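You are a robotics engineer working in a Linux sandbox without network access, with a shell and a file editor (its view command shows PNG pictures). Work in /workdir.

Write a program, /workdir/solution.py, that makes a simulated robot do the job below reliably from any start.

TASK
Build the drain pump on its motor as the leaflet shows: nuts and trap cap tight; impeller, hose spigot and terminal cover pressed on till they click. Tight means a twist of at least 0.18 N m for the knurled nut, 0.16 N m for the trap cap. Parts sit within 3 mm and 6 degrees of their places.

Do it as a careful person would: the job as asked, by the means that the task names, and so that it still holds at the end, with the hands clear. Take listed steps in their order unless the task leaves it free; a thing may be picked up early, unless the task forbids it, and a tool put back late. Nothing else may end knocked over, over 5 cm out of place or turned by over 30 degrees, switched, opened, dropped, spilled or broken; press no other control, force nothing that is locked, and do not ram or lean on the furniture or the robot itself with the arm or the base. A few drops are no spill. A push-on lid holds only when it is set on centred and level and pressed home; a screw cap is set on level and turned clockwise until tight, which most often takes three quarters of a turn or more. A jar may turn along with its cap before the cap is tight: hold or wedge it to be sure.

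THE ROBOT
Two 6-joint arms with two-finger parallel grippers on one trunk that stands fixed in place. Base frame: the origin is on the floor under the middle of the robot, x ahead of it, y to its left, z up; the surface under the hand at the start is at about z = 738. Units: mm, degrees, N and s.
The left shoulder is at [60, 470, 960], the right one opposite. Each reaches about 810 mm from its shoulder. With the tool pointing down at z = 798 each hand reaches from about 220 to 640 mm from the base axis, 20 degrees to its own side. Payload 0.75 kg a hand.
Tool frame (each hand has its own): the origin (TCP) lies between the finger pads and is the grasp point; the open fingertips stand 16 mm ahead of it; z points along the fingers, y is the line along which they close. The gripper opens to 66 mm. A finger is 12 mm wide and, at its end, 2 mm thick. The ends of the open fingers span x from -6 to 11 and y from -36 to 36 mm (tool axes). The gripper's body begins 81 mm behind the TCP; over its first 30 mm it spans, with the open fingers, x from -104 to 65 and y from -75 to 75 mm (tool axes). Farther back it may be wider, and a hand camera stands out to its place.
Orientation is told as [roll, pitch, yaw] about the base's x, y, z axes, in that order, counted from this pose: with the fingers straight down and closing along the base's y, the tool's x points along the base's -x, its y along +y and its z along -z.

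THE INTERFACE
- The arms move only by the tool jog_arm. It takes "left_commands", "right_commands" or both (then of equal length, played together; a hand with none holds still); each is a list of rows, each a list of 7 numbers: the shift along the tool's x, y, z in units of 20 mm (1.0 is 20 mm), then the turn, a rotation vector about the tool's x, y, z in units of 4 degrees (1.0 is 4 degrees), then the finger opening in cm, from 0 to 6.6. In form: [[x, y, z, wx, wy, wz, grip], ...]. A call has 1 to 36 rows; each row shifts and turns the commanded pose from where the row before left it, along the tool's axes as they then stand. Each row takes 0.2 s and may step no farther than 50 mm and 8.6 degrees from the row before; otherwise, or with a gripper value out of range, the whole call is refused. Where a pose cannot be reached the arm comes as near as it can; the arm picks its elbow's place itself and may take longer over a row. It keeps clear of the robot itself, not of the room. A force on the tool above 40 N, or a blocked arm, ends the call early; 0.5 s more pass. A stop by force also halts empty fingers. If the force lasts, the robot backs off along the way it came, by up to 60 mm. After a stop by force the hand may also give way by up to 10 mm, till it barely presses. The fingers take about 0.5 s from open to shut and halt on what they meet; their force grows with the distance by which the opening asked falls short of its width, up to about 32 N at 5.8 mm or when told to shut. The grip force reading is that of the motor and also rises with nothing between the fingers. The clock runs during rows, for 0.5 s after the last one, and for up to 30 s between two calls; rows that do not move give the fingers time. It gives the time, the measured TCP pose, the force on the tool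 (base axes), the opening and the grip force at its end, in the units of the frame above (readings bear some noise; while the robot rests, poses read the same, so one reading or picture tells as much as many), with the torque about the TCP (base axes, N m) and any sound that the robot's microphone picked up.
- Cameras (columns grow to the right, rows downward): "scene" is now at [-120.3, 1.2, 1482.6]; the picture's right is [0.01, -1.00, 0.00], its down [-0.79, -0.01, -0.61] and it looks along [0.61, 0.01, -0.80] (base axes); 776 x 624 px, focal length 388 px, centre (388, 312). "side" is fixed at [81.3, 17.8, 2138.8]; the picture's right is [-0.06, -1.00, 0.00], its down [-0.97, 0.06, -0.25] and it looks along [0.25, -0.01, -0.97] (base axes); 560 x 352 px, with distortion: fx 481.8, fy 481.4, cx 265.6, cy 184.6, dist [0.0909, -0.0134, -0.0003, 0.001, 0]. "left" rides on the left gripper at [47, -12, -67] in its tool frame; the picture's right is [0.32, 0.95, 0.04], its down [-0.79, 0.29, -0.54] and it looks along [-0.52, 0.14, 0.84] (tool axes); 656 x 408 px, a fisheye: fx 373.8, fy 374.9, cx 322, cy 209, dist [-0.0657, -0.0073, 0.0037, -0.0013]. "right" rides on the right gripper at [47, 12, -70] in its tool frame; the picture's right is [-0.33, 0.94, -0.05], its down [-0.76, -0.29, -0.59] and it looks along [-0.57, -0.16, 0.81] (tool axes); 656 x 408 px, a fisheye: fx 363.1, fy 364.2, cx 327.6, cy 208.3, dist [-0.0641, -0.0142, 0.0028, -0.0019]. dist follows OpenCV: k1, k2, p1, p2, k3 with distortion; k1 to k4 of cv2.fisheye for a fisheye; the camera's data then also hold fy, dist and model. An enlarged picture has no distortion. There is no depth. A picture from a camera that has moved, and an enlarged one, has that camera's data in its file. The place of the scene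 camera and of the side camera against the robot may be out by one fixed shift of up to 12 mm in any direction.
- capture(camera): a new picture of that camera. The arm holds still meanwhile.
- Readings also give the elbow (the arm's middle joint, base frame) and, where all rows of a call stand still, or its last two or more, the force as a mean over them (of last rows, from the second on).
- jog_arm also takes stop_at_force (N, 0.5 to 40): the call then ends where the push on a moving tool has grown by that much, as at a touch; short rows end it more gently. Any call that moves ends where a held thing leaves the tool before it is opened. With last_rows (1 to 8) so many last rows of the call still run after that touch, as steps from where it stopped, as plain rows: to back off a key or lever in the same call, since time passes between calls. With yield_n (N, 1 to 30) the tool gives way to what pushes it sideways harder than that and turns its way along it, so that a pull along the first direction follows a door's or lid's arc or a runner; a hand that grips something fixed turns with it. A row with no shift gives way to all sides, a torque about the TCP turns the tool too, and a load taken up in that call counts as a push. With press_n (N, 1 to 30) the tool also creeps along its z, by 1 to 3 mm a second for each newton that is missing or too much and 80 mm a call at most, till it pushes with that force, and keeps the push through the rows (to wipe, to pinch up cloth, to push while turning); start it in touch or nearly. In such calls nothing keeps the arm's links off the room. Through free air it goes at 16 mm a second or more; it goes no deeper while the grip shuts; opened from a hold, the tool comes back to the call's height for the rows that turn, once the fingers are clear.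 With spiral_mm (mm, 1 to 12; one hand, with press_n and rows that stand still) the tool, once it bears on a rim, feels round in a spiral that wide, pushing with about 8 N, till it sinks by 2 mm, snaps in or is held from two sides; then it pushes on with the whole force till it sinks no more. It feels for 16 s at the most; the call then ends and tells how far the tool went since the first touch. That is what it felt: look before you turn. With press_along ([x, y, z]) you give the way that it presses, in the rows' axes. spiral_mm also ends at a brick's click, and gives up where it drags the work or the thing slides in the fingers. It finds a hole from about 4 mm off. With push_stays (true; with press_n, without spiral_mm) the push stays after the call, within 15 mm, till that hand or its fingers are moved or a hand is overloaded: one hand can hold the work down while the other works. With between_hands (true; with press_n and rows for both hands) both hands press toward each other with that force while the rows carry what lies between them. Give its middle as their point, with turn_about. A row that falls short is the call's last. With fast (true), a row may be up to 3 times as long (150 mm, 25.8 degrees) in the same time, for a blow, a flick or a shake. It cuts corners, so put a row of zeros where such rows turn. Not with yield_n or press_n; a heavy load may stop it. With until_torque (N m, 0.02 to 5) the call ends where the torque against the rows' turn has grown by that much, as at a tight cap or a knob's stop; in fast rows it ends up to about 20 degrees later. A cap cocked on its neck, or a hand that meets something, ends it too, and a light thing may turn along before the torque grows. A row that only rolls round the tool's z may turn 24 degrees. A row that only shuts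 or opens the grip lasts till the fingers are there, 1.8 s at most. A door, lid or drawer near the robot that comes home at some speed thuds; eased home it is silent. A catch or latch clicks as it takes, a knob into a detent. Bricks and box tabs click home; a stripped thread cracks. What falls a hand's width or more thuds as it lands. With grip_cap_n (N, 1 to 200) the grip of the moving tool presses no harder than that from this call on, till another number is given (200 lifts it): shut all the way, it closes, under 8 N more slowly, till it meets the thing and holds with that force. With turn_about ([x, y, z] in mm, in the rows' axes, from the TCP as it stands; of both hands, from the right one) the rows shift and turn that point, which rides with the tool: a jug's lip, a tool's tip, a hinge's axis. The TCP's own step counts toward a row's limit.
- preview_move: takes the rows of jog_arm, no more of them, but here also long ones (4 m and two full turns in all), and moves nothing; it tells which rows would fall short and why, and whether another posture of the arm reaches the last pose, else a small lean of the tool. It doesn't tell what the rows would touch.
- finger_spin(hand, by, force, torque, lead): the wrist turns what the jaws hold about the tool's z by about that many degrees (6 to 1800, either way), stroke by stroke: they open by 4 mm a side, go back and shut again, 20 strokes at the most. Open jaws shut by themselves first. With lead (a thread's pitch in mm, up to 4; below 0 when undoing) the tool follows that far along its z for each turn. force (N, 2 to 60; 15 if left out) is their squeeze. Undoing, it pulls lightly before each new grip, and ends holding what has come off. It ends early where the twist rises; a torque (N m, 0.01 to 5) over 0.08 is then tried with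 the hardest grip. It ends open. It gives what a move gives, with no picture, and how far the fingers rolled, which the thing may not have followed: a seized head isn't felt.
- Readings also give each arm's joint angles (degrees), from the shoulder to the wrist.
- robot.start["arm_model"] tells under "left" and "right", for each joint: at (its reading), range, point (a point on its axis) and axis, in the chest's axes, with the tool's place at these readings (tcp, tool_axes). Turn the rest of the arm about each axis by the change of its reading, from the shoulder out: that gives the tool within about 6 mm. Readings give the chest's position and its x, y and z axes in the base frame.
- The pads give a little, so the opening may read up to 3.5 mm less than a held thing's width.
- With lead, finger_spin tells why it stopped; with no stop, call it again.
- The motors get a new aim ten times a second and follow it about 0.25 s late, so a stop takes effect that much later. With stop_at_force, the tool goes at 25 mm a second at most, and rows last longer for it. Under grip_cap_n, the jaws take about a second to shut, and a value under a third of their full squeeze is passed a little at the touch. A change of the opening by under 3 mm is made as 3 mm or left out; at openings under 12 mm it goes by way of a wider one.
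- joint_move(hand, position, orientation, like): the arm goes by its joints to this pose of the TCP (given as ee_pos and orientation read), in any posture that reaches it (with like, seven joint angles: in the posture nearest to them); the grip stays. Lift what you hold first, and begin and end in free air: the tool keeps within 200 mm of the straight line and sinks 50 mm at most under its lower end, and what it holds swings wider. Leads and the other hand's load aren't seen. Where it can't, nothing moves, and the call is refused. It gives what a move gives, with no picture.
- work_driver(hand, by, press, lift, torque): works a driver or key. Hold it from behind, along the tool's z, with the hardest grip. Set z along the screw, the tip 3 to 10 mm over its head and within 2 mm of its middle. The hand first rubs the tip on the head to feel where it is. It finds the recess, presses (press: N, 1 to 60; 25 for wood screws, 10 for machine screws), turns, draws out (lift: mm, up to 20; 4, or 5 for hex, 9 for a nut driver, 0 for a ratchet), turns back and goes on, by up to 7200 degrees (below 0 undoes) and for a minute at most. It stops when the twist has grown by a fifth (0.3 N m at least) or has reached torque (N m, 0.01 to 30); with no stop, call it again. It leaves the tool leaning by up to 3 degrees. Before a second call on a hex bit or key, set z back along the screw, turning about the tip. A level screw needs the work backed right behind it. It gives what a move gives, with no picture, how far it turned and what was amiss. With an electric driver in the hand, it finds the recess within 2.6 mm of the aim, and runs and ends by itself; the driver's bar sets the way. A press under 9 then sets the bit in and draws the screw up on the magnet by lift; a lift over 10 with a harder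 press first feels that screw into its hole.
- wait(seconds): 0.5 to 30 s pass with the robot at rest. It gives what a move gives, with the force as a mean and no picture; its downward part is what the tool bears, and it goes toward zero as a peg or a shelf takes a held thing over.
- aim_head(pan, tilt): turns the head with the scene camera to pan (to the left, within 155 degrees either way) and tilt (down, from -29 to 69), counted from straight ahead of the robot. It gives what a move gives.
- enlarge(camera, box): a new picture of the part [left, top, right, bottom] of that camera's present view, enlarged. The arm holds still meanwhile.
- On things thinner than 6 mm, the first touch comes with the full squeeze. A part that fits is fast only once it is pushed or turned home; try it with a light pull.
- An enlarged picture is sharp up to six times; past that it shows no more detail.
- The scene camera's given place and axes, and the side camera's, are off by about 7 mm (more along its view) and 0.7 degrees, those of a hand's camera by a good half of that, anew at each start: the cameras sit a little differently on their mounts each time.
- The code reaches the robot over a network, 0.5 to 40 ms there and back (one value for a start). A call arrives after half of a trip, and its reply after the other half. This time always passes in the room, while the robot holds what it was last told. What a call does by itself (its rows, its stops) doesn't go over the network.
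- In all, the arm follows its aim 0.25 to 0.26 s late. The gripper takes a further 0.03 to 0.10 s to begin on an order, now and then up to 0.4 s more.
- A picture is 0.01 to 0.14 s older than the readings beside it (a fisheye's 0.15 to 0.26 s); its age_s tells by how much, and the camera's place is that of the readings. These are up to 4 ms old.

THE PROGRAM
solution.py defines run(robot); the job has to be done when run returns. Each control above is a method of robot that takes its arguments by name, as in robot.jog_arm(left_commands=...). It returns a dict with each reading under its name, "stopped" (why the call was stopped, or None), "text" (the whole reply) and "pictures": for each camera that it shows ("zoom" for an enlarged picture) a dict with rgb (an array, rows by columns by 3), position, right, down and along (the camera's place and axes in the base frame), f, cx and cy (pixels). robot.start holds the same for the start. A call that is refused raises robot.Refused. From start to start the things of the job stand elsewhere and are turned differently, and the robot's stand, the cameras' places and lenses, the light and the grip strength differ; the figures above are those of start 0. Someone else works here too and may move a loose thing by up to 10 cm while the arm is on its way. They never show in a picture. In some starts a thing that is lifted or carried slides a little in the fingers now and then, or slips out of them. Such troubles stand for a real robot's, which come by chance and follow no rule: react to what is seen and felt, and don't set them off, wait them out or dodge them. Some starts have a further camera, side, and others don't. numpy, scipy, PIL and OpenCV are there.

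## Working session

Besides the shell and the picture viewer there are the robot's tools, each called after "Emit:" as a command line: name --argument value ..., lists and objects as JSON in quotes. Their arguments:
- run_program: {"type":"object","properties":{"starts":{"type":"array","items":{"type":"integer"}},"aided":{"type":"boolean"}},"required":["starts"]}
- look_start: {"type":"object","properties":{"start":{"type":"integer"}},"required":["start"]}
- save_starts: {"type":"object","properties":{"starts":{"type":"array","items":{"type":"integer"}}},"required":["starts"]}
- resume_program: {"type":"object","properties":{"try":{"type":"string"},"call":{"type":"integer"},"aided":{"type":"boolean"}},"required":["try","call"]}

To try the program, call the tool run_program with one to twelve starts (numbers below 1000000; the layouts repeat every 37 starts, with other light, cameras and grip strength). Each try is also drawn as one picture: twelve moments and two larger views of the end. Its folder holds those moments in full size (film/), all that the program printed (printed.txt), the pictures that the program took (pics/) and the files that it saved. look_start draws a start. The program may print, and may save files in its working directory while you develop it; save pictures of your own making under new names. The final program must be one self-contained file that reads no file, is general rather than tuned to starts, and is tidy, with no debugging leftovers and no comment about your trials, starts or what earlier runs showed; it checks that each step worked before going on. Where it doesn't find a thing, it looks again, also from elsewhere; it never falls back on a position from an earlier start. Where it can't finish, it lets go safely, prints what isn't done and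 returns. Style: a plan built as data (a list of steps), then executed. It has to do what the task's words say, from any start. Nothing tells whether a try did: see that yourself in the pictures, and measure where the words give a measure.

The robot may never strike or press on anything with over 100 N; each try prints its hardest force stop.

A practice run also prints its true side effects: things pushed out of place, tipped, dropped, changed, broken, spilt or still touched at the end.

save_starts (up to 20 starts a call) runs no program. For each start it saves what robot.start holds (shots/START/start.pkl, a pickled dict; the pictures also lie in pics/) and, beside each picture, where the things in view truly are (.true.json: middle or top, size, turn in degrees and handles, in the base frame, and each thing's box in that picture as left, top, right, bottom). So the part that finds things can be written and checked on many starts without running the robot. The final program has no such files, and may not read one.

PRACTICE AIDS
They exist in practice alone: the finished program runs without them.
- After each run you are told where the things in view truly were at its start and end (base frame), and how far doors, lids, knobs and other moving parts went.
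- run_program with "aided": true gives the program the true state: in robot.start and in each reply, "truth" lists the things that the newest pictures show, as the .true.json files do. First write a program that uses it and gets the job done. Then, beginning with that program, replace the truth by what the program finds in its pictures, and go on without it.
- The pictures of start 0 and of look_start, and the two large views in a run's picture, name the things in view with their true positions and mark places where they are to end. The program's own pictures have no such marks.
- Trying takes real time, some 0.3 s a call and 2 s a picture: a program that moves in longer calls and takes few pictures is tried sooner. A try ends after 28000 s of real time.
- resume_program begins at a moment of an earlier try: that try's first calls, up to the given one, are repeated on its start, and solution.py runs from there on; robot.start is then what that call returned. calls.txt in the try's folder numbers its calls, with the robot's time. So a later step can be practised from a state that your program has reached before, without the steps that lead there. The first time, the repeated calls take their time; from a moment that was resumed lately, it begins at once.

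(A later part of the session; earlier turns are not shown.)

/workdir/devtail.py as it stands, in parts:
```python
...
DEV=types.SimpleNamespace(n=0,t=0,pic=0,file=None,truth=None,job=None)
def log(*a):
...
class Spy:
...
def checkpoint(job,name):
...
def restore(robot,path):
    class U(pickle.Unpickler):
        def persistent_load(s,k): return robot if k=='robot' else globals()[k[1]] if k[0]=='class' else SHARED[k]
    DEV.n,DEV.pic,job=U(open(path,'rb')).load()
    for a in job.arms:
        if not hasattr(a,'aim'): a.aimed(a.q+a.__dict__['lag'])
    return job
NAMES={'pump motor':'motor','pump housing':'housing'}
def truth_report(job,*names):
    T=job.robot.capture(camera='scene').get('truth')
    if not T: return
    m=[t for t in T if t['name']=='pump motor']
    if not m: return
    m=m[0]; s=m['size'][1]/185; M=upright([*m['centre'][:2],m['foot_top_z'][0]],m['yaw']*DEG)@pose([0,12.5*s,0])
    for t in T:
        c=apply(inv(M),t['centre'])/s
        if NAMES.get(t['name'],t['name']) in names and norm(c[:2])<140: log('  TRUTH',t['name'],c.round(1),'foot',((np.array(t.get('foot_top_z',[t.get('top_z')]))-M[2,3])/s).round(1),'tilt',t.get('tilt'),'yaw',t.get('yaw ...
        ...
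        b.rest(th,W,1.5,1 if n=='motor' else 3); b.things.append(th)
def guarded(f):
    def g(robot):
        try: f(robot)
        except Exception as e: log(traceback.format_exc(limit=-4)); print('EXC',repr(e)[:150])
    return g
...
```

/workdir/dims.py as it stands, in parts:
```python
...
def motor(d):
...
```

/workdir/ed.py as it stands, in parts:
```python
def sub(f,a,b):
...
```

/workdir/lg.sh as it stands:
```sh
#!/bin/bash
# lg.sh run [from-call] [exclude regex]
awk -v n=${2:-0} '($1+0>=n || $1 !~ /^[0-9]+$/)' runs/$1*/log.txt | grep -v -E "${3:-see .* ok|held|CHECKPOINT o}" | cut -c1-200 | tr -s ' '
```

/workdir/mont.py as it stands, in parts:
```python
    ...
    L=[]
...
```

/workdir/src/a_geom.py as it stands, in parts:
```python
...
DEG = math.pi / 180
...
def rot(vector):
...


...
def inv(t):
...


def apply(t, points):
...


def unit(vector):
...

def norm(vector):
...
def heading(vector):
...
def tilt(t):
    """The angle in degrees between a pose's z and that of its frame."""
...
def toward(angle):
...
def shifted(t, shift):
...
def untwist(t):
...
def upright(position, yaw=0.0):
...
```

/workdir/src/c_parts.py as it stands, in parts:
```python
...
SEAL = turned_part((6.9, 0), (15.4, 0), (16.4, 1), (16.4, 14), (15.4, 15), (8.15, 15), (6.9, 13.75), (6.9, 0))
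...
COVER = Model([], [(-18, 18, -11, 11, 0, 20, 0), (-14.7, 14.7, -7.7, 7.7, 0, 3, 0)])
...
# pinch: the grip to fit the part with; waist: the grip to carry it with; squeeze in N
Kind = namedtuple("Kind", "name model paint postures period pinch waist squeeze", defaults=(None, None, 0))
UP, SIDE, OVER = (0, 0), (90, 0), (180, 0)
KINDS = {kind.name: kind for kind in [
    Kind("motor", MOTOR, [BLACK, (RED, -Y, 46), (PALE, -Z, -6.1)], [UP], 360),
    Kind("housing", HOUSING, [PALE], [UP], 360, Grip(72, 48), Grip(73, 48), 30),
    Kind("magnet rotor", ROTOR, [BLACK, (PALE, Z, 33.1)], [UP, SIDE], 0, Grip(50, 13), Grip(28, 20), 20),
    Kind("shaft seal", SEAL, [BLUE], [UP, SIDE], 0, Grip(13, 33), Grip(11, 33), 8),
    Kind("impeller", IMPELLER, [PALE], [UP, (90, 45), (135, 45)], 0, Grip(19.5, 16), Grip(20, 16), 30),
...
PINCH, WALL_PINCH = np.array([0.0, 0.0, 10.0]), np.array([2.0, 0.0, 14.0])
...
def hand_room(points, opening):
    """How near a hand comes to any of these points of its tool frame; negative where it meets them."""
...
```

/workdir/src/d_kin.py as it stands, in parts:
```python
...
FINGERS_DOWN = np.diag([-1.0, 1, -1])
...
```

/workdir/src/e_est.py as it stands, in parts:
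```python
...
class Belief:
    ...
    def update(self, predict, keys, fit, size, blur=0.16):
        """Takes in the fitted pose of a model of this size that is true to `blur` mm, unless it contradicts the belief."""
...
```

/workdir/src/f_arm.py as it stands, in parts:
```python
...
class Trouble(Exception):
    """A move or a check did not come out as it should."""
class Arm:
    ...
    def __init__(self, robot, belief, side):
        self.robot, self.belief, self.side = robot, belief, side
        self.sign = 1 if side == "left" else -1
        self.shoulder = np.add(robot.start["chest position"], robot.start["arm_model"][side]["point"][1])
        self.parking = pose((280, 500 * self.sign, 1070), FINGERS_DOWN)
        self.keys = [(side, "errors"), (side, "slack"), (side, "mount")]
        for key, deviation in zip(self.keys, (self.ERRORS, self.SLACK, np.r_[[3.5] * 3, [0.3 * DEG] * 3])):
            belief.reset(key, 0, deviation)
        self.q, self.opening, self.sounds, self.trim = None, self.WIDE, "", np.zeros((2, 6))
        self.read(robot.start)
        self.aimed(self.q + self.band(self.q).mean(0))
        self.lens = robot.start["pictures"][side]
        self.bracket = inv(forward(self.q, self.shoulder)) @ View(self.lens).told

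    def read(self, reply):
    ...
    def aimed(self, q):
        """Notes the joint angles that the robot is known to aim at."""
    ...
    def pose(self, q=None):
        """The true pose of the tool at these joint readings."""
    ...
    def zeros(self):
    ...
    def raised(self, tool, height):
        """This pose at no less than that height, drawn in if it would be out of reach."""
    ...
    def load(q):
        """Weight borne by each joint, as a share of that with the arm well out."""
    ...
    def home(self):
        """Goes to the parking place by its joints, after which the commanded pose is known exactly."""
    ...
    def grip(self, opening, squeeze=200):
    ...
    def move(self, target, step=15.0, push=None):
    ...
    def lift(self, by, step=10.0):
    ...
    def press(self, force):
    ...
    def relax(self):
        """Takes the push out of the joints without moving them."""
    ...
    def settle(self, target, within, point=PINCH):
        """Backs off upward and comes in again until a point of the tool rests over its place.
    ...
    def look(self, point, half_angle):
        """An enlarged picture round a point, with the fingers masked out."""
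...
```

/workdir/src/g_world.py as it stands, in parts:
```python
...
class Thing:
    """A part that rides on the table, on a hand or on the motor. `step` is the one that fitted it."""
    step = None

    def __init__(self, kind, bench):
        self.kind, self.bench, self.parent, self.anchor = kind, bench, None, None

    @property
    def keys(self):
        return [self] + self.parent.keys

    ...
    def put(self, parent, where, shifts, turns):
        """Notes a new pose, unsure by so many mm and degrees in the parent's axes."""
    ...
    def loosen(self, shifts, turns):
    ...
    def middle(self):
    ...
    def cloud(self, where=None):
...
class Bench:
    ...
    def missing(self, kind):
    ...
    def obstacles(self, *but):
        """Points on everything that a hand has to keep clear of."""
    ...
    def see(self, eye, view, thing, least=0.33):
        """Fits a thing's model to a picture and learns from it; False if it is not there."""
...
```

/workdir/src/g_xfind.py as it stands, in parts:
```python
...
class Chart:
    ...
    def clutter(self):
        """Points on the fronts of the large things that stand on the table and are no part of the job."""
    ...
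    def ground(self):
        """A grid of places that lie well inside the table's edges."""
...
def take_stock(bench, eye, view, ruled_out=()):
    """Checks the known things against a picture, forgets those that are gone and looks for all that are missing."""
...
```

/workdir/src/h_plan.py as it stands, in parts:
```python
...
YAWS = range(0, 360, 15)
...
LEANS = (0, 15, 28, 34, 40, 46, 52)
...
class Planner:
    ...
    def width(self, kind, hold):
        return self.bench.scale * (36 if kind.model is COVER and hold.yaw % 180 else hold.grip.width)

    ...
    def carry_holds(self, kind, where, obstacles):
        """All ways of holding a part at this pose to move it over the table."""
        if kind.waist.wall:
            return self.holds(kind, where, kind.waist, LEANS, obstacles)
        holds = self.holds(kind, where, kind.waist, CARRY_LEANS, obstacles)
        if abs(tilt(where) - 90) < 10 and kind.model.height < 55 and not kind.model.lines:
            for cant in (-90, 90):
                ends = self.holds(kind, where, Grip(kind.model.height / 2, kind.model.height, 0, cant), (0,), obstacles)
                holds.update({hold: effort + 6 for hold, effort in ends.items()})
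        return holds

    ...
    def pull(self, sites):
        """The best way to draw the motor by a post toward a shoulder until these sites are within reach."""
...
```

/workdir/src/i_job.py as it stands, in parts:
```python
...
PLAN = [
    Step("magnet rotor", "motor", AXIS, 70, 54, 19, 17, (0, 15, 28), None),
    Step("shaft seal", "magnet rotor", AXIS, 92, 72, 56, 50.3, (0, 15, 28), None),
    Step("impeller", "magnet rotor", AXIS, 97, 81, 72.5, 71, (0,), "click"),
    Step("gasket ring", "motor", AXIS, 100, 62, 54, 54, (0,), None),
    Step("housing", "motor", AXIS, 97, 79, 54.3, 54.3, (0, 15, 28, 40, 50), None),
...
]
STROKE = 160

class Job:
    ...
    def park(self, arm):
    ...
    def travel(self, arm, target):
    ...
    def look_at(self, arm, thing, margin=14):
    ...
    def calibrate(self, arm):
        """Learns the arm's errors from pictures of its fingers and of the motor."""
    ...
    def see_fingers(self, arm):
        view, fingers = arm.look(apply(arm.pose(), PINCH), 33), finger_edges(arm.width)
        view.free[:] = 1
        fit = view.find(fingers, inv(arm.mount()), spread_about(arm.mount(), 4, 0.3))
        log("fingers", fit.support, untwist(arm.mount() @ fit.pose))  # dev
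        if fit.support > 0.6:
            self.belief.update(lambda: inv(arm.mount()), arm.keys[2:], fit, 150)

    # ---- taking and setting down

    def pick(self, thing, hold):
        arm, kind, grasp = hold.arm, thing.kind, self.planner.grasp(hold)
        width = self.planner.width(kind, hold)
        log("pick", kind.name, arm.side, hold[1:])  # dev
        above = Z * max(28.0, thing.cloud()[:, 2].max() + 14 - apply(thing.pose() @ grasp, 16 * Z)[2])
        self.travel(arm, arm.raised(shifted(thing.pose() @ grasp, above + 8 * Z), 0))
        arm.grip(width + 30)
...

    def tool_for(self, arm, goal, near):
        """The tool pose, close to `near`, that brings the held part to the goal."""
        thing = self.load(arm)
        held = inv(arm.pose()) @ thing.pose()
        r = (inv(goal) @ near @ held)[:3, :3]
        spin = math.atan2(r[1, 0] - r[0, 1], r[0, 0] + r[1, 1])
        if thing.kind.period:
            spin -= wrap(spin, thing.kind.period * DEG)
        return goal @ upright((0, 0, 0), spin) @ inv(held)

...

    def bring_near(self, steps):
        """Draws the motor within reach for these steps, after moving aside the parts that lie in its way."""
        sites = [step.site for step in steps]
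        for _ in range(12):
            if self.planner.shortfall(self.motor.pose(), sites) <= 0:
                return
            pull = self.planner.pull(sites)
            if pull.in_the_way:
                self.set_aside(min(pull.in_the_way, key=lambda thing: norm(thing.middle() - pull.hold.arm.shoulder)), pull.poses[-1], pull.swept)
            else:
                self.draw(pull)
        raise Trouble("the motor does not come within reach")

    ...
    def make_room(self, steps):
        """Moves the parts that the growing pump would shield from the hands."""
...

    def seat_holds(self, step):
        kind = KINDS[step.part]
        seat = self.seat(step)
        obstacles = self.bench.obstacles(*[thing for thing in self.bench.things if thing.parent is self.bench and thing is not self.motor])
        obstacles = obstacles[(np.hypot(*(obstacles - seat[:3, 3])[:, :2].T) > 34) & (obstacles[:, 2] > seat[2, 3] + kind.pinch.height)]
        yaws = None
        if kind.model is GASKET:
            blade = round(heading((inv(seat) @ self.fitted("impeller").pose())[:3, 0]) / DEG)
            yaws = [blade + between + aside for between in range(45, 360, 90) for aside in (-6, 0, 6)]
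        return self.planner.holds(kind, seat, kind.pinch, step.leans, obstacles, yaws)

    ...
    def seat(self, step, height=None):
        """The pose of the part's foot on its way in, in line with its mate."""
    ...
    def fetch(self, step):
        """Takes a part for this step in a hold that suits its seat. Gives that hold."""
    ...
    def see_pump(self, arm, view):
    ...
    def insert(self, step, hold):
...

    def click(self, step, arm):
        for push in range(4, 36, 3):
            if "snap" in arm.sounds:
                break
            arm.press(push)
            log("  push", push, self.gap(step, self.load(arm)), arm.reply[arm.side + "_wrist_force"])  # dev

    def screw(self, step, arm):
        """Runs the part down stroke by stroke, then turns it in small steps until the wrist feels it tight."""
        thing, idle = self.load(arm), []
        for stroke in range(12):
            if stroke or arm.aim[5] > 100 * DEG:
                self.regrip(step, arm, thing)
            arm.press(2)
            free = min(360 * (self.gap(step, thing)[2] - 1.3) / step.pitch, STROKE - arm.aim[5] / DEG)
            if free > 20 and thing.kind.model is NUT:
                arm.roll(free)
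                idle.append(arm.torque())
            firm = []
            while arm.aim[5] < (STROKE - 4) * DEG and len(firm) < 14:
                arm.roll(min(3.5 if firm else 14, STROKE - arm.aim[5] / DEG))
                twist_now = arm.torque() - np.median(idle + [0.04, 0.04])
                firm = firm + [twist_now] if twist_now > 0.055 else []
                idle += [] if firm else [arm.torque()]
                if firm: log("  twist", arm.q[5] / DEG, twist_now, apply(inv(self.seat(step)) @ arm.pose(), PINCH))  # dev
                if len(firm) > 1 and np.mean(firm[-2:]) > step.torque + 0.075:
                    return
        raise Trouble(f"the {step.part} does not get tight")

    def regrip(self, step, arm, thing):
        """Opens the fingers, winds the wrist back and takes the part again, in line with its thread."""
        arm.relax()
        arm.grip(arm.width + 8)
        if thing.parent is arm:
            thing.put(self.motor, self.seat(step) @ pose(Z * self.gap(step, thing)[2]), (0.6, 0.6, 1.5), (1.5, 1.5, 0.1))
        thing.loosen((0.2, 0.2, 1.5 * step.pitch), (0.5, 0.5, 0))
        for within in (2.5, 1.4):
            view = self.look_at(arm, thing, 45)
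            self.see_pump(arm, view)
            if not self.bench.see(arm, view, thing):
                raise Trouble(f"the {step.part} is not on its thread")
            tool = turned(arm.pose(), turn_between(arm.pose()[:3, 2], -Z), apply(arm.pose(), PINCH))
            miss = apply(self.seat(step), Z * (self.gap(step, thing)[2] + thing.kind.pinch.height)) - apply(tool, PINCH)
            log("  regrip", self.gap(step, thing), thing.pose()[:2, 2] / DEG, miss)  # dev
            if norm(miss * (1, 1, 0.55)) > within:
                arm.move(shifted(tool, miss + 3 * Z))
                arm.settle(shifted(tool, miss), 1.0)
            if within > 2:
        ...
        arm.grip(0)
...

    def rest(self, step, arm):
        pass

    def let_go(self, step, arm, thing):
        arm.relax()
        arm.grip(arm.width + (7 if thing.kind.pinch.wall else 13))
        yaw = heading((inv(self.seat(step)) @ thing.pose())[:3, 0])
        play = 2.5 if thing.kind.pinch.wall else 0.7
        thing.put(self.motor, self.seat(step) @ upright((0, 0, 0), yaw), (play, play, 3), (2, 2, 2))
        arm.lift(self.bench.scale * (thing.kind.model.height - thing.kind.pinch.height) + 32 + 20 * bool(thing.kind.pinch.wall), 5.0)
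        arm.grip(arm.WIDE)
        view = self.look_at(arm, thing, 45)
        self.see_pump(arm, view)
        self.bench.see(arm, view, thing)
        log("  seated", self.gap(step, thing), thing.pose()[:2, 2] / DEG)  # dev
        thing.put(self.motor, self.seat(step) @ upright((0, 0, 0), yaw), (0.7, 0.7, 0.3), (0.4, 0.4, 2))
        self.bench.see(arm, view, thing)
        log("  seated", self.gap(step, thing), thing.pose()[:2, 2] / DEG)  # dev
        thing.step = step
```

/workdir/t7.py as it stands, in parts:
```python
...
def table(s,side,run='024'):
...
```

```bash
cd /workdir && python - <<'E'
from ed import sub
f='src/h_plan.py'
sub(f,"kind.model is COVER and hold.yaw % 180 else","kind.model is COVER and 45 < hold.yaw % 180 < 135 else")
sub(f,'''        if abs(tilt(where) - 90) < 10 and''','''        if kind.model is COVER:
            askew = self.holds(kind, where, kind.waist, LEANS, obstacles, [*YAWS[1::6], *YAWS[5::6]])
            holds.update({hold: effort + 4.5 for hold, effort in askew.items()})
        if abs(tilt(where) - 90) < 10 and''')
f='src/i_job.py'
s=open(f).read()
i=s.index('    # ---- taking and setting down'); j=s.index('    def tool_for')
s=s[:i]+'''    # ---- looking for things

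    def survey(self):
        for arm in self.arms:
            self.park(arm)
        chart = take_stock(self.bench, self.head, self.head.look(), self.ruled_out)
        self.bench.clutter, self.bench.ground = chart.clutter(), chart.ground()

    def look_down(self, place, height=210):
        """Takes stock with the nearer hand's camera from above this place."""
        arm = min(self.arms, key=lambda arm: norm((place - arm.shoulder)[:2]))
        place = np.r_[place[:2], self.bench.top]
        self.travel(arm, arm.raised(pose(place, rot(Z * heading(place - arm.shoulder)) @ FINGERS_DOWN), place[2] + height))
        arm.grip(arm.WIDE)
        before = {thing: thing.pose()[:3, 3] for thing in self.bench.things}
        take_stock(self.bench, arm, arm.look(place, 33))
        self.ruled_out += [(thing.kind, foot) for thing, foot in before.items() if thing not in self.bench.things]

    def search(self, kinds):
        """Looks over the table with the hand cameras for as long as a thing of these kinds is missing."""
        for place in [(300, 150), (300, -150), (540, -150), (540, 150), (500, 430), (290, 430), (290, -430), (500, -430)]:
            if any(map(self.bench.missing, kinds)):
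                self.look_down(np.array([*place, 0]))

    # ---- taking and setting down

    def take(self, thing, hold, offset=np.eye(4)):
        """Looks at a thing from just above and closes the fingers on it."""
        arm, kind, grasp = hold.arm, thing.kind, offset @ self.planner.grasp(hold)
        width = self.planner.width(kind, hold)
        log("take", kind.name, arm.side, hold.lean, hold.yaw, hold.grip[:])  # dev
        above = Z * max(28.0, thing.cloud()[:, 2].max() + 14 - apply(thing.pose() @ grasp, 16 * Z)[2])
        self.travel(arm, arm.raised(shifted(thing.pose() @ grasp, above + 8 * Z), 0))
        arm.grip(width + 30)
        if not self.bench.see(arm, self.look_at(arm, thing), thing):
            raise Trouble(f"the {kind.name} is not where it was")
        target = thing.pose() @ grasp
        near = apply(inv(target), self.bench.obstacles(thing))
        arm.opening = next((min(width + gap, arm.WIDE) for gap in (18, 12) if hand_room(near, width + gap) > 4), min(width + 8, arm.WIDE))
        arm.settle(shifted(target, above - 8 * Z), 1.0)
        arm.move(target, 6.0)
        log("  at", untwist(inv(target) @ arm.pose())[:3])  # dev
        arm.grip(width - 3.8 if kind.model is SEAL else 0, kind.squeeze)
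        log("  width", arm.width, width, arm.reply[arm.side + "_finger_force"])  # dev
        if abs(arm.width - width + 1) > 5:
            raise Trouble(f"the fingers did not close on the {kind.name}")

    def pick(self, thing, hold):
        arm = hold.arm
        self.take(thing, hold)
        if thing.loose:
            thing.origin = arm.pose(), thing.pose()
        held = inv(arm.pose()) @ thing.pose()
        held[1, 3] -= apply(held @ self.planner.grasp(hold), PINCH)[1]
        thing.put(arm, arm.pose() @ held, (1.2, 0.5, 1.2), (1.5, 3, 1.5))
        if hold.grip.cant or thing.kind.model is COVER and hold.yaw % 90:
            thing.loosen(2, 6)
        arm.holding = arm.width
        arm.lift(25)

    def check_load(self, arm, view=None):
        """Measures how the part sits in the fingers."""
        thing = self.load(arm)
        view = view or self.look_at(arm, thing, 8)
        for play in (1, 4):
            thing.loosen(play * np.array([0.8, 0.2, 0.8]), play * np.array([0.5, 2, 0.5]))
            if self.bench.see(arm, view, thing):
                log("  held", (inv(arm.pose()) @ thing.pose())[:3, 3], (inv(arm.pose()) @ thing.pose())[:3, 2] / DEG)  # dev
                return
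        raise Trouble(f"the {thing.kind.name} is not in the hand as it was")

'''+s[j:]
i=s.index('    def bring_near')
s=s[:i]+'''    # ---- arranging the bench

    def draw(self, pull):
        """Pulls the motor by its post straight toward the shoulder, the only way in which the arm is stiff."""
        arm, goal = pull.hold.arm, pull.poses[:16][-1]
        self.motor.loosen((2, 2, 0), (0, 0, 1))
        self.take(self.motor, pull.hold, pull.post)
        foot, start = (self.motor.pose() @ pull.post)[:3, 3], apply(arm.pose(), PINCH)
        way = unit((arm.shoulder - foot) * (1, 1, 0))
        arm.move(shifted(arm.pose(), way * norm((goal @ pull.post)[:3, 3] - foot)), 5.0, 15 * way)
        log("  pulled", apply(arm.pose(), PINCH) - start, (goal @ pull.post)[:3, 3] - foot, arm.reply[arm.side + "_wrist_force"], arm.width, heading(goal[:, 0]) / DEG, heading(self.motor.pose()[:, 0]) / DEG)  # dev
        arm.relax()
        arm.grip(arm.width + 16)
        self.bench.rest(self.motor, shifted(goal, (foot + apply(arm.pose(), PINCH) - start - (goal @ pull.post)[:3, 3]) * (1, 1, 0)), 7, 6)
        arm.lift(75)
        self.survey()
        log("  motor", self.motor.pose()[:3, 3], heading(self.motor.pose()[:, 0]) / DEG)  # dev

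'''+s[i:]
s=s.replace('''    def seat_holds(self, step):''','''    # ---- fetching a part for its seat

    def seat_holds(self, step):''')
i=s.index('    def click')
j=s.index('    def screw')
s=s[:i]+'''    def click(self, step, arm, thing):
        """Presses harder and harder until the part is heard to snap."""
        for push in range(4, 33, 3):
            if "snap" in arm.sounds:
                return
            arm.press(push)
            log("  push", push, self.gap(step, thing), arm.reply[arm.side + "_wrist_force"])  # dev
        raise Trouble(f"the {step.part} does not click")

'''+s[j:]
s=s.replace("def screw(self, step, arm):","def screw(self, step, arm, thing):").replace('''        thing, idle = self.load(arm), []
        for stroke in range(12):
            if stroke or arm.aim[5] > 100 * DEG:''','''        thing.put(self.motor, self.seat(step) @ pose(Z * self.gap(step, thing)[2]), (0.6, 0.6, 1.5), (1.5, 1.5, 0.1))
        idle = []
        for stroke in range(12):
            if stroke or arm.aim[5] > 100 * DEG or tilt(arm.pose()) < 174:''').replace('''        if thing.parent is arm:
            thing.put(self.motor, self.seat(step) @ pose(Z * self.gap(step, thing)[2]), (0.6, 0.6, 1.5), (1.5, 1.5, 0.1))
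''','')
i=s.index('    def rest(self')
s=s[:i]+'''    def let_go(self, step, arm, thing):
        pinch = thing.kind.pinch
        arm.relax()
        arm.grip(arm.width + (7 if pinch.wall else 13))
        play = 2.5 if pinch.wall else 1.0
        thing.put(self.motor, self.seat(step) @ upright((0, 0, 0), heading((inv(self.seat(step)) @ thing.pose())[:3, 0])), (play, play, 3), 2)
        arm.lift(self.bench.scale * (thing.kind.model.height - pinch.height) + 32 + 20 * bool(pinch.wall), 5.0)

    def inspect(self, step, arm, thing):
        """Looks at the part from two sides; True if it sits on its seat."""
        seen = []
        for back, yaw in ((0, None), (55, 50 * np.sign(-arm.q[5]))):
            if back:
                out = heading(thing.middle() - arm.shoulder) + yaw * DEG
                self.travel(arm, arm.raised(pose(thing.middle() - back * toward(out), rot(Z * out) @ FINGERS_DOWN), self.crest() + 32))
            arm.grip(arm.WIDE)
            view = self.look_at(arm, thing, 45)
            self.see_pump(arm, view)
            seen.append(self.bench.see(arm, view, thing))
            log("  seated", seen[-1], self.gap(step, thing), tilt(thing.pose()))  # dev
        gap = self.gap(step, thing)
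        return any(seen) and norm(gap[:2]) < 2.6 and abs(gap[2]) < 2.4 and tilt(thing.pose()) < 4.5

    def crest(self):
        return max(thing.cloud()[:, 2].max() for thing in self.bench.things if self.motor in (thing, thing.parent))

    def fit(self, step):
        """Carries out one step, taking up a part that an earlier attempt left on its seat."""
        if not self.seat_holds(step):
            self.bring_near(PLAN[PLAN.index(step):])
        thing = next((thing for thing in self.bench.things if thing.parent is self.motor and not thing.step), None)
        if thing:
            holds = self.seat_holds(step)
            hold = min(holds, key=holds.get)
            (self.take if step.finish == "screw" else self.pick)(thing, hold._replace(yaw=hold.yaw - heading((inv(self.seat(step)) @ thing.pose())[:3, 0]) / DEG))
        else:
            self.search([KINDS[step.part]])
            hold = self.fetch(step)
            thing = self.load(hold.arm)
        if thing.parent is hold.arm:
            self.insert(step, hold)
        if step.finish:
            getattr(self, step.finish)(step, hold.arm, thing)
        self.let_go(step, hold.arm, thing)
        good = self.inspect(step, hold.arm, thing)
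        truth_report(self, step)  # dev
        if not good:
            raise Trouble(f"the {step.part} is not on its seat")
        thing.step = step

    # ---- getting going, and going on after trouble

    def prepare(self):
        for arm in self.arms:
            arm.home()
            self.parked.add(arm)
        self.survey()
        for arm in self.arms:
            self.calibrate(arm)
        self.search(KINDS.values())

    def arrange(self):
        self.bring_near(PLAN)
        self.make_room(PLAN)

    def stand_down(self):
        """Puts back what is still held, and parks both hands. Gives the places where they were."""
        places = []
        for arm in [arm for arm in self.arms if arm not in self.parked]:
            places.append(arm.pose()[:3, 3])
            arm.relax()
            thing = self.load(arm)
            if thing and arm.width > arm.holding - 3.5:
                tool, where = thing.origin
                arm.lift(50, 5.0)
                self.travel(arm, shifted(tool, 20 * Z))
                arm.move(tool, 2.5)
                arm.relax()
                self.bench.rest(thing, where, 3, 4)
            elif thing:
                self.bench.things.remove(thing)
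            if thing:
                self.bench.fallen.append(thing.kind)
            if arm.opening < arm.width + 3:
                arm.grip(arm.width + 12)
            arm.lift(50, 6.0)
            self.park(arm)
            arm.home()
        return places

    def attempt(self, action, *arguments):
        """Does something; after trouble it parks, looks where everything is, and tries again."""
        for tries_left in range(TRIES, 0, -1):
            try:
                if tries_left < TRIES:
                    places = self.stand_down()
                    self.survey()
                    for place in places:
                        self.look_down(place, 170)
                return action(*arguments)
            except (Trouble, self.robot.Refused) as trouble:
                print(f"Trouble: {trouble}.")
                log("TROUBLE", trouble); truth_moves(self)  # dev
        raise Trouble("too many attempts have failed")

    def work(self, plan):
        """Executes the plan. Gives the steps that are not done."""
        left = list(plan)
        try:
            self.attempt(self.prepare)
            checkpoint(self, "p")  # dev
            self.attempt(self.arrange)
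            while left:
                checkpoint(self, len(plan) - len(left))  # dev
                self.attempt(self.fit, left[0])
                left.pop(0)
        except Trouble as trouble:
            print(f"Giving up: {trouble}.")
        self.stand_down()
        return left


def run(robot):
    left = Job(robot).work(PLAN)
    print("Not fitted: " + ", ".join(step.part for step in left) if left else "The pump is built.")
'''
s=s.replace("STROKE = 160","STROKE, TRIES = 160, 4")
open(f,'w').write(s)
sub('src/f_arm.py','''        self.q, self.opening, self.sounds, self.trim = None, self.WIDE, "", np.zeros((2, 6))''','''        self.q, self.opening, self.holding, self.sounds, self.trim = None, self.WIDE, 0.0, "", np.zeros((2, 6))''')
sub('src/g_world.py','''`step` is the one that fitted it."""
    step = None''','''`step` is the one that fitted it,
    `origin` holds the poses of tool and part when it was last taken from the table."""
    step = origin = None''')
sub('src/c_parts.py',"defaults=(None, None, 0))","defaults=(None, None, 200))")
s=open('devtail.py').read()
i=s.index('def truth_report'); j=s.index('def guarded')
s=s[:i]+'''def get_truth(job):
    T=job.robot.capture(camera='scene').get('truth') or []
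    for t in T: t['name']=NAMES.get(t['name'],t['name'])
    return T
def truth_report(job,step):
    T=DEV.truth or []
    m=[t for t in T if t['name'].endswith('motor')]
    if not m: return
    m=m[0]; s=m['size'][1]/185; M=upright([*m['centre'][:2],m['foot_top_z'][0]],m['yaw']*DEG)@pose([0,12.5*s,0])
    for t in T:
        c=apply(inv(M),t['centre'])/s-(*step.site,step.seat+KINDS[step.part].model.height/2)-np.array([5.8,12.8,0])*(step.part=='housing')
        if NAMES.get(t['name'],t['name'])==step.part and norm(c[:2])<50: log('  TRUTH',step.part,c.round(1),'tilt',t.get('tilt'),'yaw',t.get('yaw'),'motor',m['centre'][:2],m['yaw'])
def truth_moves(job):
    if not DEV.truth: return
    for t in get_truth(job):
        e=[th.middle()-t['centre'] for th in job.bench.things if th.kind.name==t['name'] and th.parent]
        if t['name'] in KINDS and min(map(norm,e),default=99)>(22 if t['name'] in('motor','housing') else 10): log('  MOVED',t['name'],t['centre'],'tilt',t.get('tilt'),'by',min(map(norm,e),default=None))
def spied(f):
    return lambda robot: f(Spy(robot))
def resumed(path,first,last=13):
    def g(robot):
        job=restore(Spy(robot),path)
        if first=='p': job.attempt(job.arrange)
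        for i in range(0 if first=='p' else first,last):
            checkpoint(job,i); job.attempt(job.fit,PLAN[i])
        checkpoint(job,last); job.stand_down()
    return g
'''+s[j:s.index('SPIG=50')]
s=s.replace("""    for a in job.arms:
        if not hasattr(a,'aim'): a.aimed(a.q+a.__dict__['lag'])
""","")
open('devtail.py','w').write(s)
E
python build.py all devtail.py "Job.fit=lambda s,step:None; run=guarded(spied(run))"
```

```text
(no output)
```

Emit:
run_program --starts '[1,16,10]' --aided true

```text
start 1: the program ran to its end; ended at 208 s after 146 calls; force stops 0; side effects: none; picture: runs/039_start1/film.png
truly, at the start (base frame, mm): pump motor middle [409.0, -9.0, 798.0], turned 90.0 degrees; magnet rotor middle [287.0, 277.0, 774.0], turned -37.0 degrees; shaft seal middle [383.0, -306.0, 751.0]; gasket ring middle [336.0, 397.0, 747.0]; pump housing middle [528.0, 209.0, 780.0], turned 87.0 degrees; check valve middle [539.0, -285.0, 756.0], turned -9.0 degrees; coin strainer middle [422.0, -414.0, 763.0], turned -139.0 degrees; impeller middle [569.0, -31.0, 754.0], turned -152.0 degrees; knurled nut middle [397.0, 132.0, 751.0], turned 165.0 degrees; knurled nut middle [353.0, -145.0, 751.0], turned 133.0 degrees; knurled nut middle [382.0, 183.0, 751.0], turned 50.0 degrees; hose spigot middle [530.0, -141.0, 759.0], turned -50.0 degrees; trap cap middle [291.0, -495.0, 757.0], turned -15.0 degrees; terminal cover middle [466.0, -344.0, 753.0], turned -106.0 degrees; rotor block middle [319.0, 147.0, 772.0], turned 97.0 degrees; leaflet middle [749.0, -11.0, 878.0], turned -83.0 degrees
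truly, at the end (base frame, mm): pump motor middle [346.0, -82.0, 798.0], turned 72.0 degrees; magnet rotor middle [287.0, 277.0, 774.0], turned -37.0 degrees; shaft seal middle [383.0, -306.0, 751.0]; gasket ring middle [336.0, 397.0, 747.0]; pump housing middle [528.0, 209.0, 780.0], turned 87.0 degrees; check valve middle [539.0, -285.0, 756.0], turned -9.0 degrees; coin strainer middle [422.0, -414.0, 763.0], turned -139.0 degrees; impeller middle [569.0, -31.0, 754.0], turned -152.0 degrees; knurled nut middle [397.0, 132.0, 751.0], turned 165.0 degrees; knurled nut middle [459.0, -242.0, 751.0], turned 133.0 degrees; knurled nut middle [382.0, 183.0, 751.0], turned 50.0 degrees; hose spigot middle [530.0, -141.0, 759.0], turned -50.0 degrees; trap cap middle [291.0, -495.0, 757.0], turned -15.0 degrees; terminal cover middle [466.0, -344.0, 753.0], turned -106.0 degrees
Trouble: the right arm was stopped in row 7 (right hand): the held thing left the tool; the commanded pose is now the measured one.
Trouble: the right arm was stopped in row 13 (right hand): the held thing left the tool; the commanded pose is now the measured one.
The pump is built.

start 16: the program ran to its end; ended at 291 s after 200 calls; force stops 0; side effects: none; picture: runs/039_start16/film.png
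truly, at the start (base frame, mm): pump motor middle [550.0, 45.0, 794.0], turned 129.0 degrees; magnet rotor middle [362.0, 377.0, 770.0], turned 168.0 degrees; shaft seal middle [639.0, -260.0, 748.0]; gasket ring middle [519.0, 178.0, 744.0]; pump housing middle [678.0, 262.0, 776.0], turned 143.0 degrees; check valve middle [418.0, -292.0, 753.0], turned 126.0 degrees; coin strainer middle [369.0, -146.0, 759.0], turned -68.0 degrees; impeller middle [445.0, 373.0, 751.0], turned 52.0 degrees; knurled nut middle [376.0, -40.0, 748.0], turned 163.0 degrees; knurled nut middle [345.0, 278.0, 748.0], turned 140.0 degrees; knurled nut middle [562.0, -224.0, 748.0], turned -55.0 degrees; hose spigot middle [670.0, -121.0, 756.0], turned 156.0 degrees; trap cap middle [482.0, -187.0, 754.0], turned -116.0 degrees; terminal cover middle [576.0, -140.0, 750.0], turned 177.0 degrees; rotor block middle [433.0, 235.0, 750.0], turned -68.0 degrees
truly, at the end (base frame, mm): pump motor middle [422.0, -94.0, 794.0], turned 127.0 degrees; magnet rotor middle [362.0, 377.0, 770.0], turned 168.0 degrees; shaft seal middle [639.0, -260.0, 748.0]; gasket ring middle [519.0, 178.0, 744.0]; pump housing middle [678.0, 262.0, 776.0], turned 143.0 degrees; check valve middle [418.0, -292.0, 753.0], turned 126.0 degrees; coin strainer middle [495.0, -330.0, 759.0], turned -117.0 degrees; impeller middle [445.0, 373.0, 751.0], turned 52.0 degrees; knurled nut middle [159.0, -4.0, 56.0], turned 69.0 degrees; knurled nut middle [345.0, 278.0, 748.0], turned 140.0 degrees; knurled nut middle [562.0, -224.0, 748.0], turned -55.0 degrees; hose spigot middle [670.0, -121.0, 756.0], turned 156.0 degrees; trap cap middle [406.0, -393.0, 754.0], turned -70.0 degrees; terminal cover middle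 [576.0, -140.0, 750.0], turned 177.0 degrees; rotor block middle [433.0, 235.0, 750.0], turned -68.0 degrees
Trouble: the right arm was stopped in row 6 (right hand): the held thing left the tool; the commanded pose is now the measured one.
Trouble: the right arm was stopped in row 8 (right hand): the held thing left the tool; the commanded pose is now the measured one.
Trouble: the right arm was stopped in row 18 (right hand): the held thing left the tool; the commanded pose is now the measured one.
Trouble: the right arm was stopped in row 14 (right hand): the held thing left the tool; the commanded pose is now the measured one.
Giving up: too many attempts have failed.
Not fitted: magnet rotor, shaft seal, impeller, gasket ring, housing, knurled nut, knurled nut, knurled nut, check valve, hose spigot, coin strainer, trap cap, terminal cover

start 10: the program ran to its end; ended at 347 s after 229 calls; force stops 0; side effects: none; picture: runs/039_start10/film.png
truly, at the start (base frame, mm): pump motor middle [493.0, 59.0, 800.0], turned 85.0 degrees; magnet rotor middle [389.0, 615.0, 774.0], turned -77.0 degrees; shaft seal middle [286.0, 569.0, 749.0]; gasket ring middle [567.0, 473.0, 744.0]; pump housing middle [537.0, 327.0, 780.0], turned 94.0 degrees; check valve middle [339.0, 462.0, 754.0], turned -115.0 degrees; coin strainer middle [348.0, -236.0, 761.0], turned -136.0 degrees; impeller middle [584.0, 200.0, 752.0], turned 10.0 degrees; knurled nut middle [443.0, 210.0, 749.0], turned -63.0 degrees; knurled nut middle [326.0, 92.0, 749.0], turned -79.0 degrees; knurled nut middle [330.0, 14.0, 749.0], turned 24.0 degrees; hose spigot middle [519.0, -92.0, 758.0], turned 142.0 degrees; trap cap middle [378.0, -114.0, 756.0], turned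 -101.0 degrees; terminal cover middle [416.0, -188.0, 751.0], turned -10.0 degrees; rotor block middle [370.0, 314.0, 751.0], turned -44.0 degrees
truly, at the end (base frame, mm): pump motor middle [422.0, 135.0, 800.0], turned 79.0 degrees; magnet rotor middle [389.0, 615.0, 774.0], turned -77.0 degrees; shaft seal middle [286.0, 569.0, 749.0]; gasket ring middle [567.0, 473.0, 744.0]; pump housing middle [537.0, 327.0, 780.0], turned 94.0 degrees; check valve middle [339.0, 462.0, 754.0], turned -115.0 degrees; coin strainer middle [348.0, -236.0, 761.0], turned -136.0 degrees; impeller middle [584.0, 200.0, 752.0], turned 10.0 degrees; knurled nut middle [430.0, 432.0, 749.0], turned -47.0 degrees; knurled nut middle [479.0, 493.0, 749.0], turned 15.0 degrees; knurled nut middle [273.0, -46.0, 749.0], turned 130.0 degrees; hose spigot middle [519.0, -92.0, 758.0], turned 142.0 degrees; trap cap middle [378.0, -114.0, 756.0], turned -101.0 degrees; terminal cover middle [416.0, -188.0, 751.0], turned -10.0 degrees; rotor block middle [370.0, 314.0, 751.0], turned -44.0 degrees
Trouble: the left arm was stopped in row 5 (left hand): the held thing left the tool; the commanded pose is now the measured one.
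Trouble: the left arm was stopped in row 8 (left hand): the held thing left the tool; the commanded pose is now the measured one.
Trouble: the left arm was stopped in row 6 (left hand): the held thing left the tool; the commanded pose is now the measured one.
The pump is built.
```

```bash
cd /workdir && ./lg.sh 039_start16 0 'see .* ok|CHECKP|TROUBLE|settle| at ' | cut -c1-150; ./lg.sh 039_start10 60 'see .* ok|CHECKP|TROUBLE|settle| at |held' | cut -c1-150
```

```text
11 6 found gasket ring 1.84 [527.83 186.42 740.95] 0.0
11 6 found trap cap 1.78 [ 490.9 -180.95 750.24] 0.0
11 6 found shaft seal 1.77 [ 648.49 -253.3 744.06] 0.0
11 6 found knurled nut 1.75 [ 571.37 -217.7 744.59] 0.0
11 6 found knurled nut 1.72 [383.22 -34.08 744.6 ] 0.0
11 6 found knurled nut 1.72 [349.85 285.38 744.61] 0.0
11 6 found terminal cover 1.7 [ 584.72 -133.33 746.65] 0.0
11 6 found coin strainer 1.69 [ 377.28 -140.47 756. ] 0.0
11 6 found check valve 1.59 [ 427.97 -286.88 749.3 ] 0.0
11 6 found hose spigot 1.58 [ 677.9 -112.12 752.3 ] 90.0
11 6 found magnet rotor 1.56 [366.03 385.46 767.2 ] 0.0
11 6 found housing 1.45 [697.27 277.79 773.03] 0.0
11 6 found impeller 1.44 [451.26 382.62 747.4 ] 0.0
11 6 found rotor block 1.42 [439.55 243.5 746.62] 0.0
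14 22 fingers 0.95 [-3.61 -2.33 3.19 0. -0. 0.01]
35 58 fingers 0.96 [ 5.49 3.91 -5.14 -0. 0. -0. ]
52 83 hop coin strainer [ 365.29 -147.23 760.39] [ 498. -336. 740.88] [0. 0. 1.] (0, 345, Grip(height=28, width=37, wall=0, cant=0))
52 83 take coin strainer right 0 30 (28, 37, 0, 0)
59 97 width 33.6 34.38 9.8
63 102 held [-0.28 0.14 35.77] [ -0.11 -0.26 -57.3 ]
68 109 hop trap cap [ 481.14 -188.74 750.7 ] [ 402. -396. 737.21] [0. 0. 1.] (0, 45, Grip(height=16, width=56, wall=0, cant=0))
68 109 take trap cap right 0 0 (16, 56, 0, 0)
75 118 width 50.7 52.08 21.5
79 124 held [ 1.61 -0.03 26.08] [ -0.46 -0.13 -57.29]
84 130 hop knurled nut [372.18 -44.21 745.67] [294. 36. 737.4] [0. 0. 1.] (0, 30, Grip(height=12.5, width=25, wall=0, cant=0))
84 130 take knurled nut right 0 60 (12.5, 25, 0, 0)
91 141 width 21.3 23.28 32.6
95 145 held [ 1. 0.06 22.41] [ -0.05 -0.02 -57.3 ]
99 150 ! jog_arm {'heard': 'thud, thud'}
100 152 take motor right 28 315 (69, 13.8, 0, 0)
110 169 width 12.6 12.83 33.0
111 171 ! jog_arm {'stopped': 'stopped in row 6 (right hand): the held thing left the tool; the commanded pose is now the measured one', 'stopped in r
112 171 MOVED knurled nut [159.0, -4.0, 56.0] tilt 51 by 703.77
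126 183 see 21 motor NO 0.23 798 [-2.1 3.3 0.5 -0.8 -0.1 1.2]
126 183 see 21 knurled nut NO 0.1 62 [ 3.1 2.3 -0.2 -0.5 1. -0.1]
130 194 see 22 terminal cover NO 0.72 72 [ 4.9 1.8 -6.4 0. 1.3 2.5]
130 194 found terminal cover 1.65 [ 575.38 -142.24 747.05] 0.0
130 194 take motor right 15 285 (69, 13.8, 0, 0)
138 206 width 12.3 12.84 33.1
139 209 ! jog_arm {'stopped': 'stopped in row 8 (right hand): the held thing left the tool; the commanded pose is now the measured one', 'stopped in r
140 209 MOVED knurled nut [159.0, -4.0, 56.0] tilt 51 by 765.92
154 221 see 24 motor NO 0.2 809 [-0.3 -1.2 -0.7 -0.2 0.1 2.7]
158 231 take motor right 0 270 (69, 13.8, 0, 0)
166 243 width 12.6 12.82 32.9
167 248 ! jog_arm {'stopped': 'stopped in row 18 (right hand): the held thing left the tool; the commanded pose is now the measured one', 'stopped in 
168 248 MOVED motor [460.0, -50.0, 794.0] tilt 0 by 60.59
168 248 MOVED knurled nut [159.0, -4.0, 56.0] tilt 51 by 766.58
182 259 see 27 motor NO 0.12 845 [-13.5 -2.6 0.2 -1. 1.2 2.1]
186 269 take motor right 0 270 (69, 13.8, 0, 0)
193 279 width 12.6 12.83 32.7
194 282 ! jog_arm {'stopped': 'stopped in row 14 (right hand): the held thing left the tool; the commanded pose is now the measured one', 'stopped in 
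195 282 MOVED motor [422.0, -94.0, 794.0] tilt 0 by 44.24
195 282 MOVED knurled nut [159.0, -4.0, 56.0] tilt 51 by 766.41
76 134 found housing 1.38 [545.47 321.03 782.51] 0.0
76 134 hop knurled nut [438.5 210.34 752.29] [426. 432. 743.45] [0. 0. 1.] (0, 0, Grip(height=12.5, width=25, wall=0, cant=0))
76 134 take knurled nut left 0 345 (12.5, 25, 0, 0)
83 148 width 24.0 25.74 33.0
92 162 hop knurled nut [321.61 92.95 754.45] [474. 492. 745.37] [0. 0. 1.] (0, 30, Grip(height=12.5, width=25, wall=0, cant=0))
92 162 take knurled nut left 0 300 (12.5, 25, 0, 0)
99 175 width 24.0 25.72 33.3
108 191 hop knurled nut [326.51 15.13 753.83] [270. -48. 744.95] [0. 0. 1.] (0, 0, Grip(height=12.5, width=25, wall=0, cant=0))
108 191 take knurled nut left 0 255 (12.5, 25, 0, 0)
116 209 width 24.0 25.69 33.0
125 222 take motor left 15 255 (69, 13.8, 0, 0)
132 234 width 13.6 14.19 33.6
152 255 take motor left 0 255 (69, 13.8, 0, 0)
161 269 width 13.6 14.19 33.2
177 283 see 29 motor NO 0.21 938 [10.5 8.2 0.1 -0.2 0.8 -3.3]
181 292 take motor left 0 225 (69, 13.8, 0, 0)
188 302 width 14.0 14.19 32.6
204 315 see 32 motor NO 0.69 923 [11. 10. 0.8 0.4 -0. 4.5]
208 324 take motor left 0 240 (69, 13.8, 0, 0)
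215 334 width 13.6 14.2 33.5
216 337 pulled [-53.64 63.63 -11.23] [-25.89 48.22 -0.3 ] [10.7, -12.3, 0.0] 5.6 82.09 94.88
229 347 motor [408.02 138.72 738.69] 79.12
```

```bash
cd /workdir && ./lg.sh 039_start10 0 'CHECKP|TROUBLE|settle| at |held' | cut -c1-110 | sed -n '1p;24,75p'; ls runs/039_start16/pics | head -20 | tr '\n' ' '; python mont.py 1 1000 runs/039_start16/v/001.jpg runs/039_start10/v/001.jpg
```

```text
11 6 see 1 motor ok 0.67 940 [-6.1 31.7 36. -0. 0.8 -0.1]
11 6 see 1 hose spigot ok 0.63 124 [-0.4 2.8 2. 0.6 1.8 -0. ]
11 6 found hose spigot 1.47 [529.56 -92.4 756.25] 90.0
11 6 see 1 rotor block ok 0.81 129 [ 1.9 0.4 -5.2 -0.9 0.3 -0.3]
11 6 found rotor block 1.42 [374.52 315.46 749.46] 0.0
14 23 fingers 0.96 [-2.02 3.65 5.54 -0. 0. 0.01]
16 24 see 2 motor ok 0.72 1351 [-17.7 13.8 8.9 -0.5 2.7 -1.7]
19 28 see 3 motor ok 0.76 1130 [ 0.1 0. 0.2 -0.1 -0. -0. ]
22 33 see 4 motor ok 0.76 1053 [ 2. 0. -0.4 -0.2 -0.2 0.1]
25 39 see 5 motor ok 0.71 1286 [ 1.1 -0.8 2.1 -0.1 -0.1 0.1]
28 44 see 6 motor ok 0.75 1044 [-0.2 -0.1 -0.4 -0. 0. -0.1]
31 48 see 7 motor ok 0.76 1003 [ 0.5 -0.3 -0. -0.2 -0.1 0.1]
35 59 fingers 0.93 [ 2.44 -5.15 -3.15 -0.01 -0. 0.01]
37 60 see 8 motor ok 0.7 1295 [ 3.1 2.8 8.1 -1. -1.2 -0.1]
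40 65 see 9 motor ok 0.68 911 [-0.6 -0.5 -0.2 -0.2 0.1 -0. ]
43 69 see 10 motor ok 0.72 921 [-0.7 -1.1 -0.2 -0.3 0. -0.1]
46 76 see 11 motor ok 0.69 1257 [-0.4 0.1 0.3 -0.1 0.1 -0.1]
49 80 see 12 motor ok 0.72 1065 [ 0.3 -0.5 0.1 0. -0.1 -0.1]
52 85 see 13 motor ok 0.75 1091 [ 0.1 -0.3 0.1 0. 0. -0. ]
58 100 see 14 knurled nut ok 0.82 66 [ 2.2 0.9 -1. 0.6 0.3 0.1]
58 100 see 14 knurled nut ok 0.8 59 [ 2.2 1.4 -3. 1.3 -0.3 0.2]
58 100 see 14 knurled nut ok 0.83 71 [ 0.2 0.2 0.3 0.5 -0.2 0. ]
63 109 see 15 trap cap ok 0.8 135 [ 2.2 0.2 -4.1 1.1 -1.2 -0.1]
63 109 see 15 terminal cover ok 0.83 63 [-0.6 -0.2 -0.7 -0.5 -0. 1.7]
63 109 see 15 coin strainer ok 0.77 143 [ 2.4 -1.5 -5.6 -0.2 0.1 -0. ]
63 109 see 15 hose spigot ok 0.58 103 [ 2.3 -1.2 -2.6 0.7 2.6 0.1]
67 114 see 16 hose spigot ok 0.75 100 [ 1.8 -0.4 -6.2 0.5 1.2 -0.2]
72 126 see 17 motor ok 0.73 837 [ 1.7 0.2 0.4 -0.1 0.3 -0.1]
72 126 see 17 impeller ok 0.74 113 [ 5.3 2.9 -1.6 -0.4 -0.4 -0.3]
72 126 see 17 knurled nut ok 0.71 78 [ 1.6 1.1 -3.3 -0.1 0.2 -0.1]
76 134 see 18 gasket ring ok 0.82 251 [ 2.7 -1. -3.7 -1.2 0.1 -0.2]
76 134 see 18 housing ok 0.64 615 [-0.2 -0.8 -4.3 0.3 0.2 0. ]
76 134 found housing 1.38 [545.47 321.03 782.51] 0.0
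76 134 hop knurled nut [438.5 210.34 752.29] [426. 432. 743.45] [0. 0. 1.] (0, 0, Grip(height=12.5, width=25, 
76 134 take knurled nut left 0 345 (12.5, 25, 0, 0)
80 144 see 19 knurled nut ok 0.63 349 [ 0.5 1.3 -4.6 0. 0.7 -0.1]
83 148 width 24.0 25.74 33.0
87 156 see 20 knurled nut ok 0.69 345 [ 2. -0.8 -4.9 -0. 0.7 0. ]
92 162 hop knurled nut [321.61 92.95 754.45] [474. 492. 745.37] [0. 0. 1.] (0, 30, Grip(height=12.5, width=25,
92 162 take knurled nut left 0 300 (12.5, 25, 0, 0)
96 171 see 21 knurled nut ok 0.69 343 [ 1.8 -0. -4.4 0.1 0.5 0.1]
99 175 width 24.0 25.72 33.3
103 184 see 22 knurled nut ok 0.74 331 [-0.1 -0.2 -7.6 6.9 4.2 -0. ]
108 191 hop knurled nut [326.51 15.13 753.83] [270. -48. 744.95] [0. 0. 1.] (0, 0, Grip(height=12.5, width=25,
108 191 take knurled nut left 0 255 (12.5, 25, 0, 0)
113 205 see 23 knurled nut ok 0.77 342 [ 2.3 -0.2 -3.9 0.3 0.4 0. ]
116 209 width 24.0 25.69 33.0
120 216 see 24 knurled nut ok 0.62 345 [-0.6 -0.8 -2.5 0. 0.4 0. ]
125 222 take motor left 15 255 (69, 13.8, 0, 0)
129 228 see 25 motor ok 0.7 735 [ 1.2 -1.6 0.7 0.1 0. 0.1]
132 234 width 13.6 14.19 33.6
148 247 see 26 motor ok 0.68 944 [ 9.1 7.1 -0.1 0.4 -0. 1.5]
148 247 see 26 housing ok 0.66 556 [-0.7 -0.9 -1.9 0.6 0.1 0.1]
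000_left.json 000_left.png 000_right.json 000_right.png 000_scene.json 000_scene.png 000_side.json 000_side.png 006_scene.json 006_scene.png 007_zoom.json 007_zoom.png 008_zoom.json 008_zoom.png 009_zoom.json 009_zoom.png 010_zoom.json 010_zoom.png 011_zoom.json 011_zoom.png 
```

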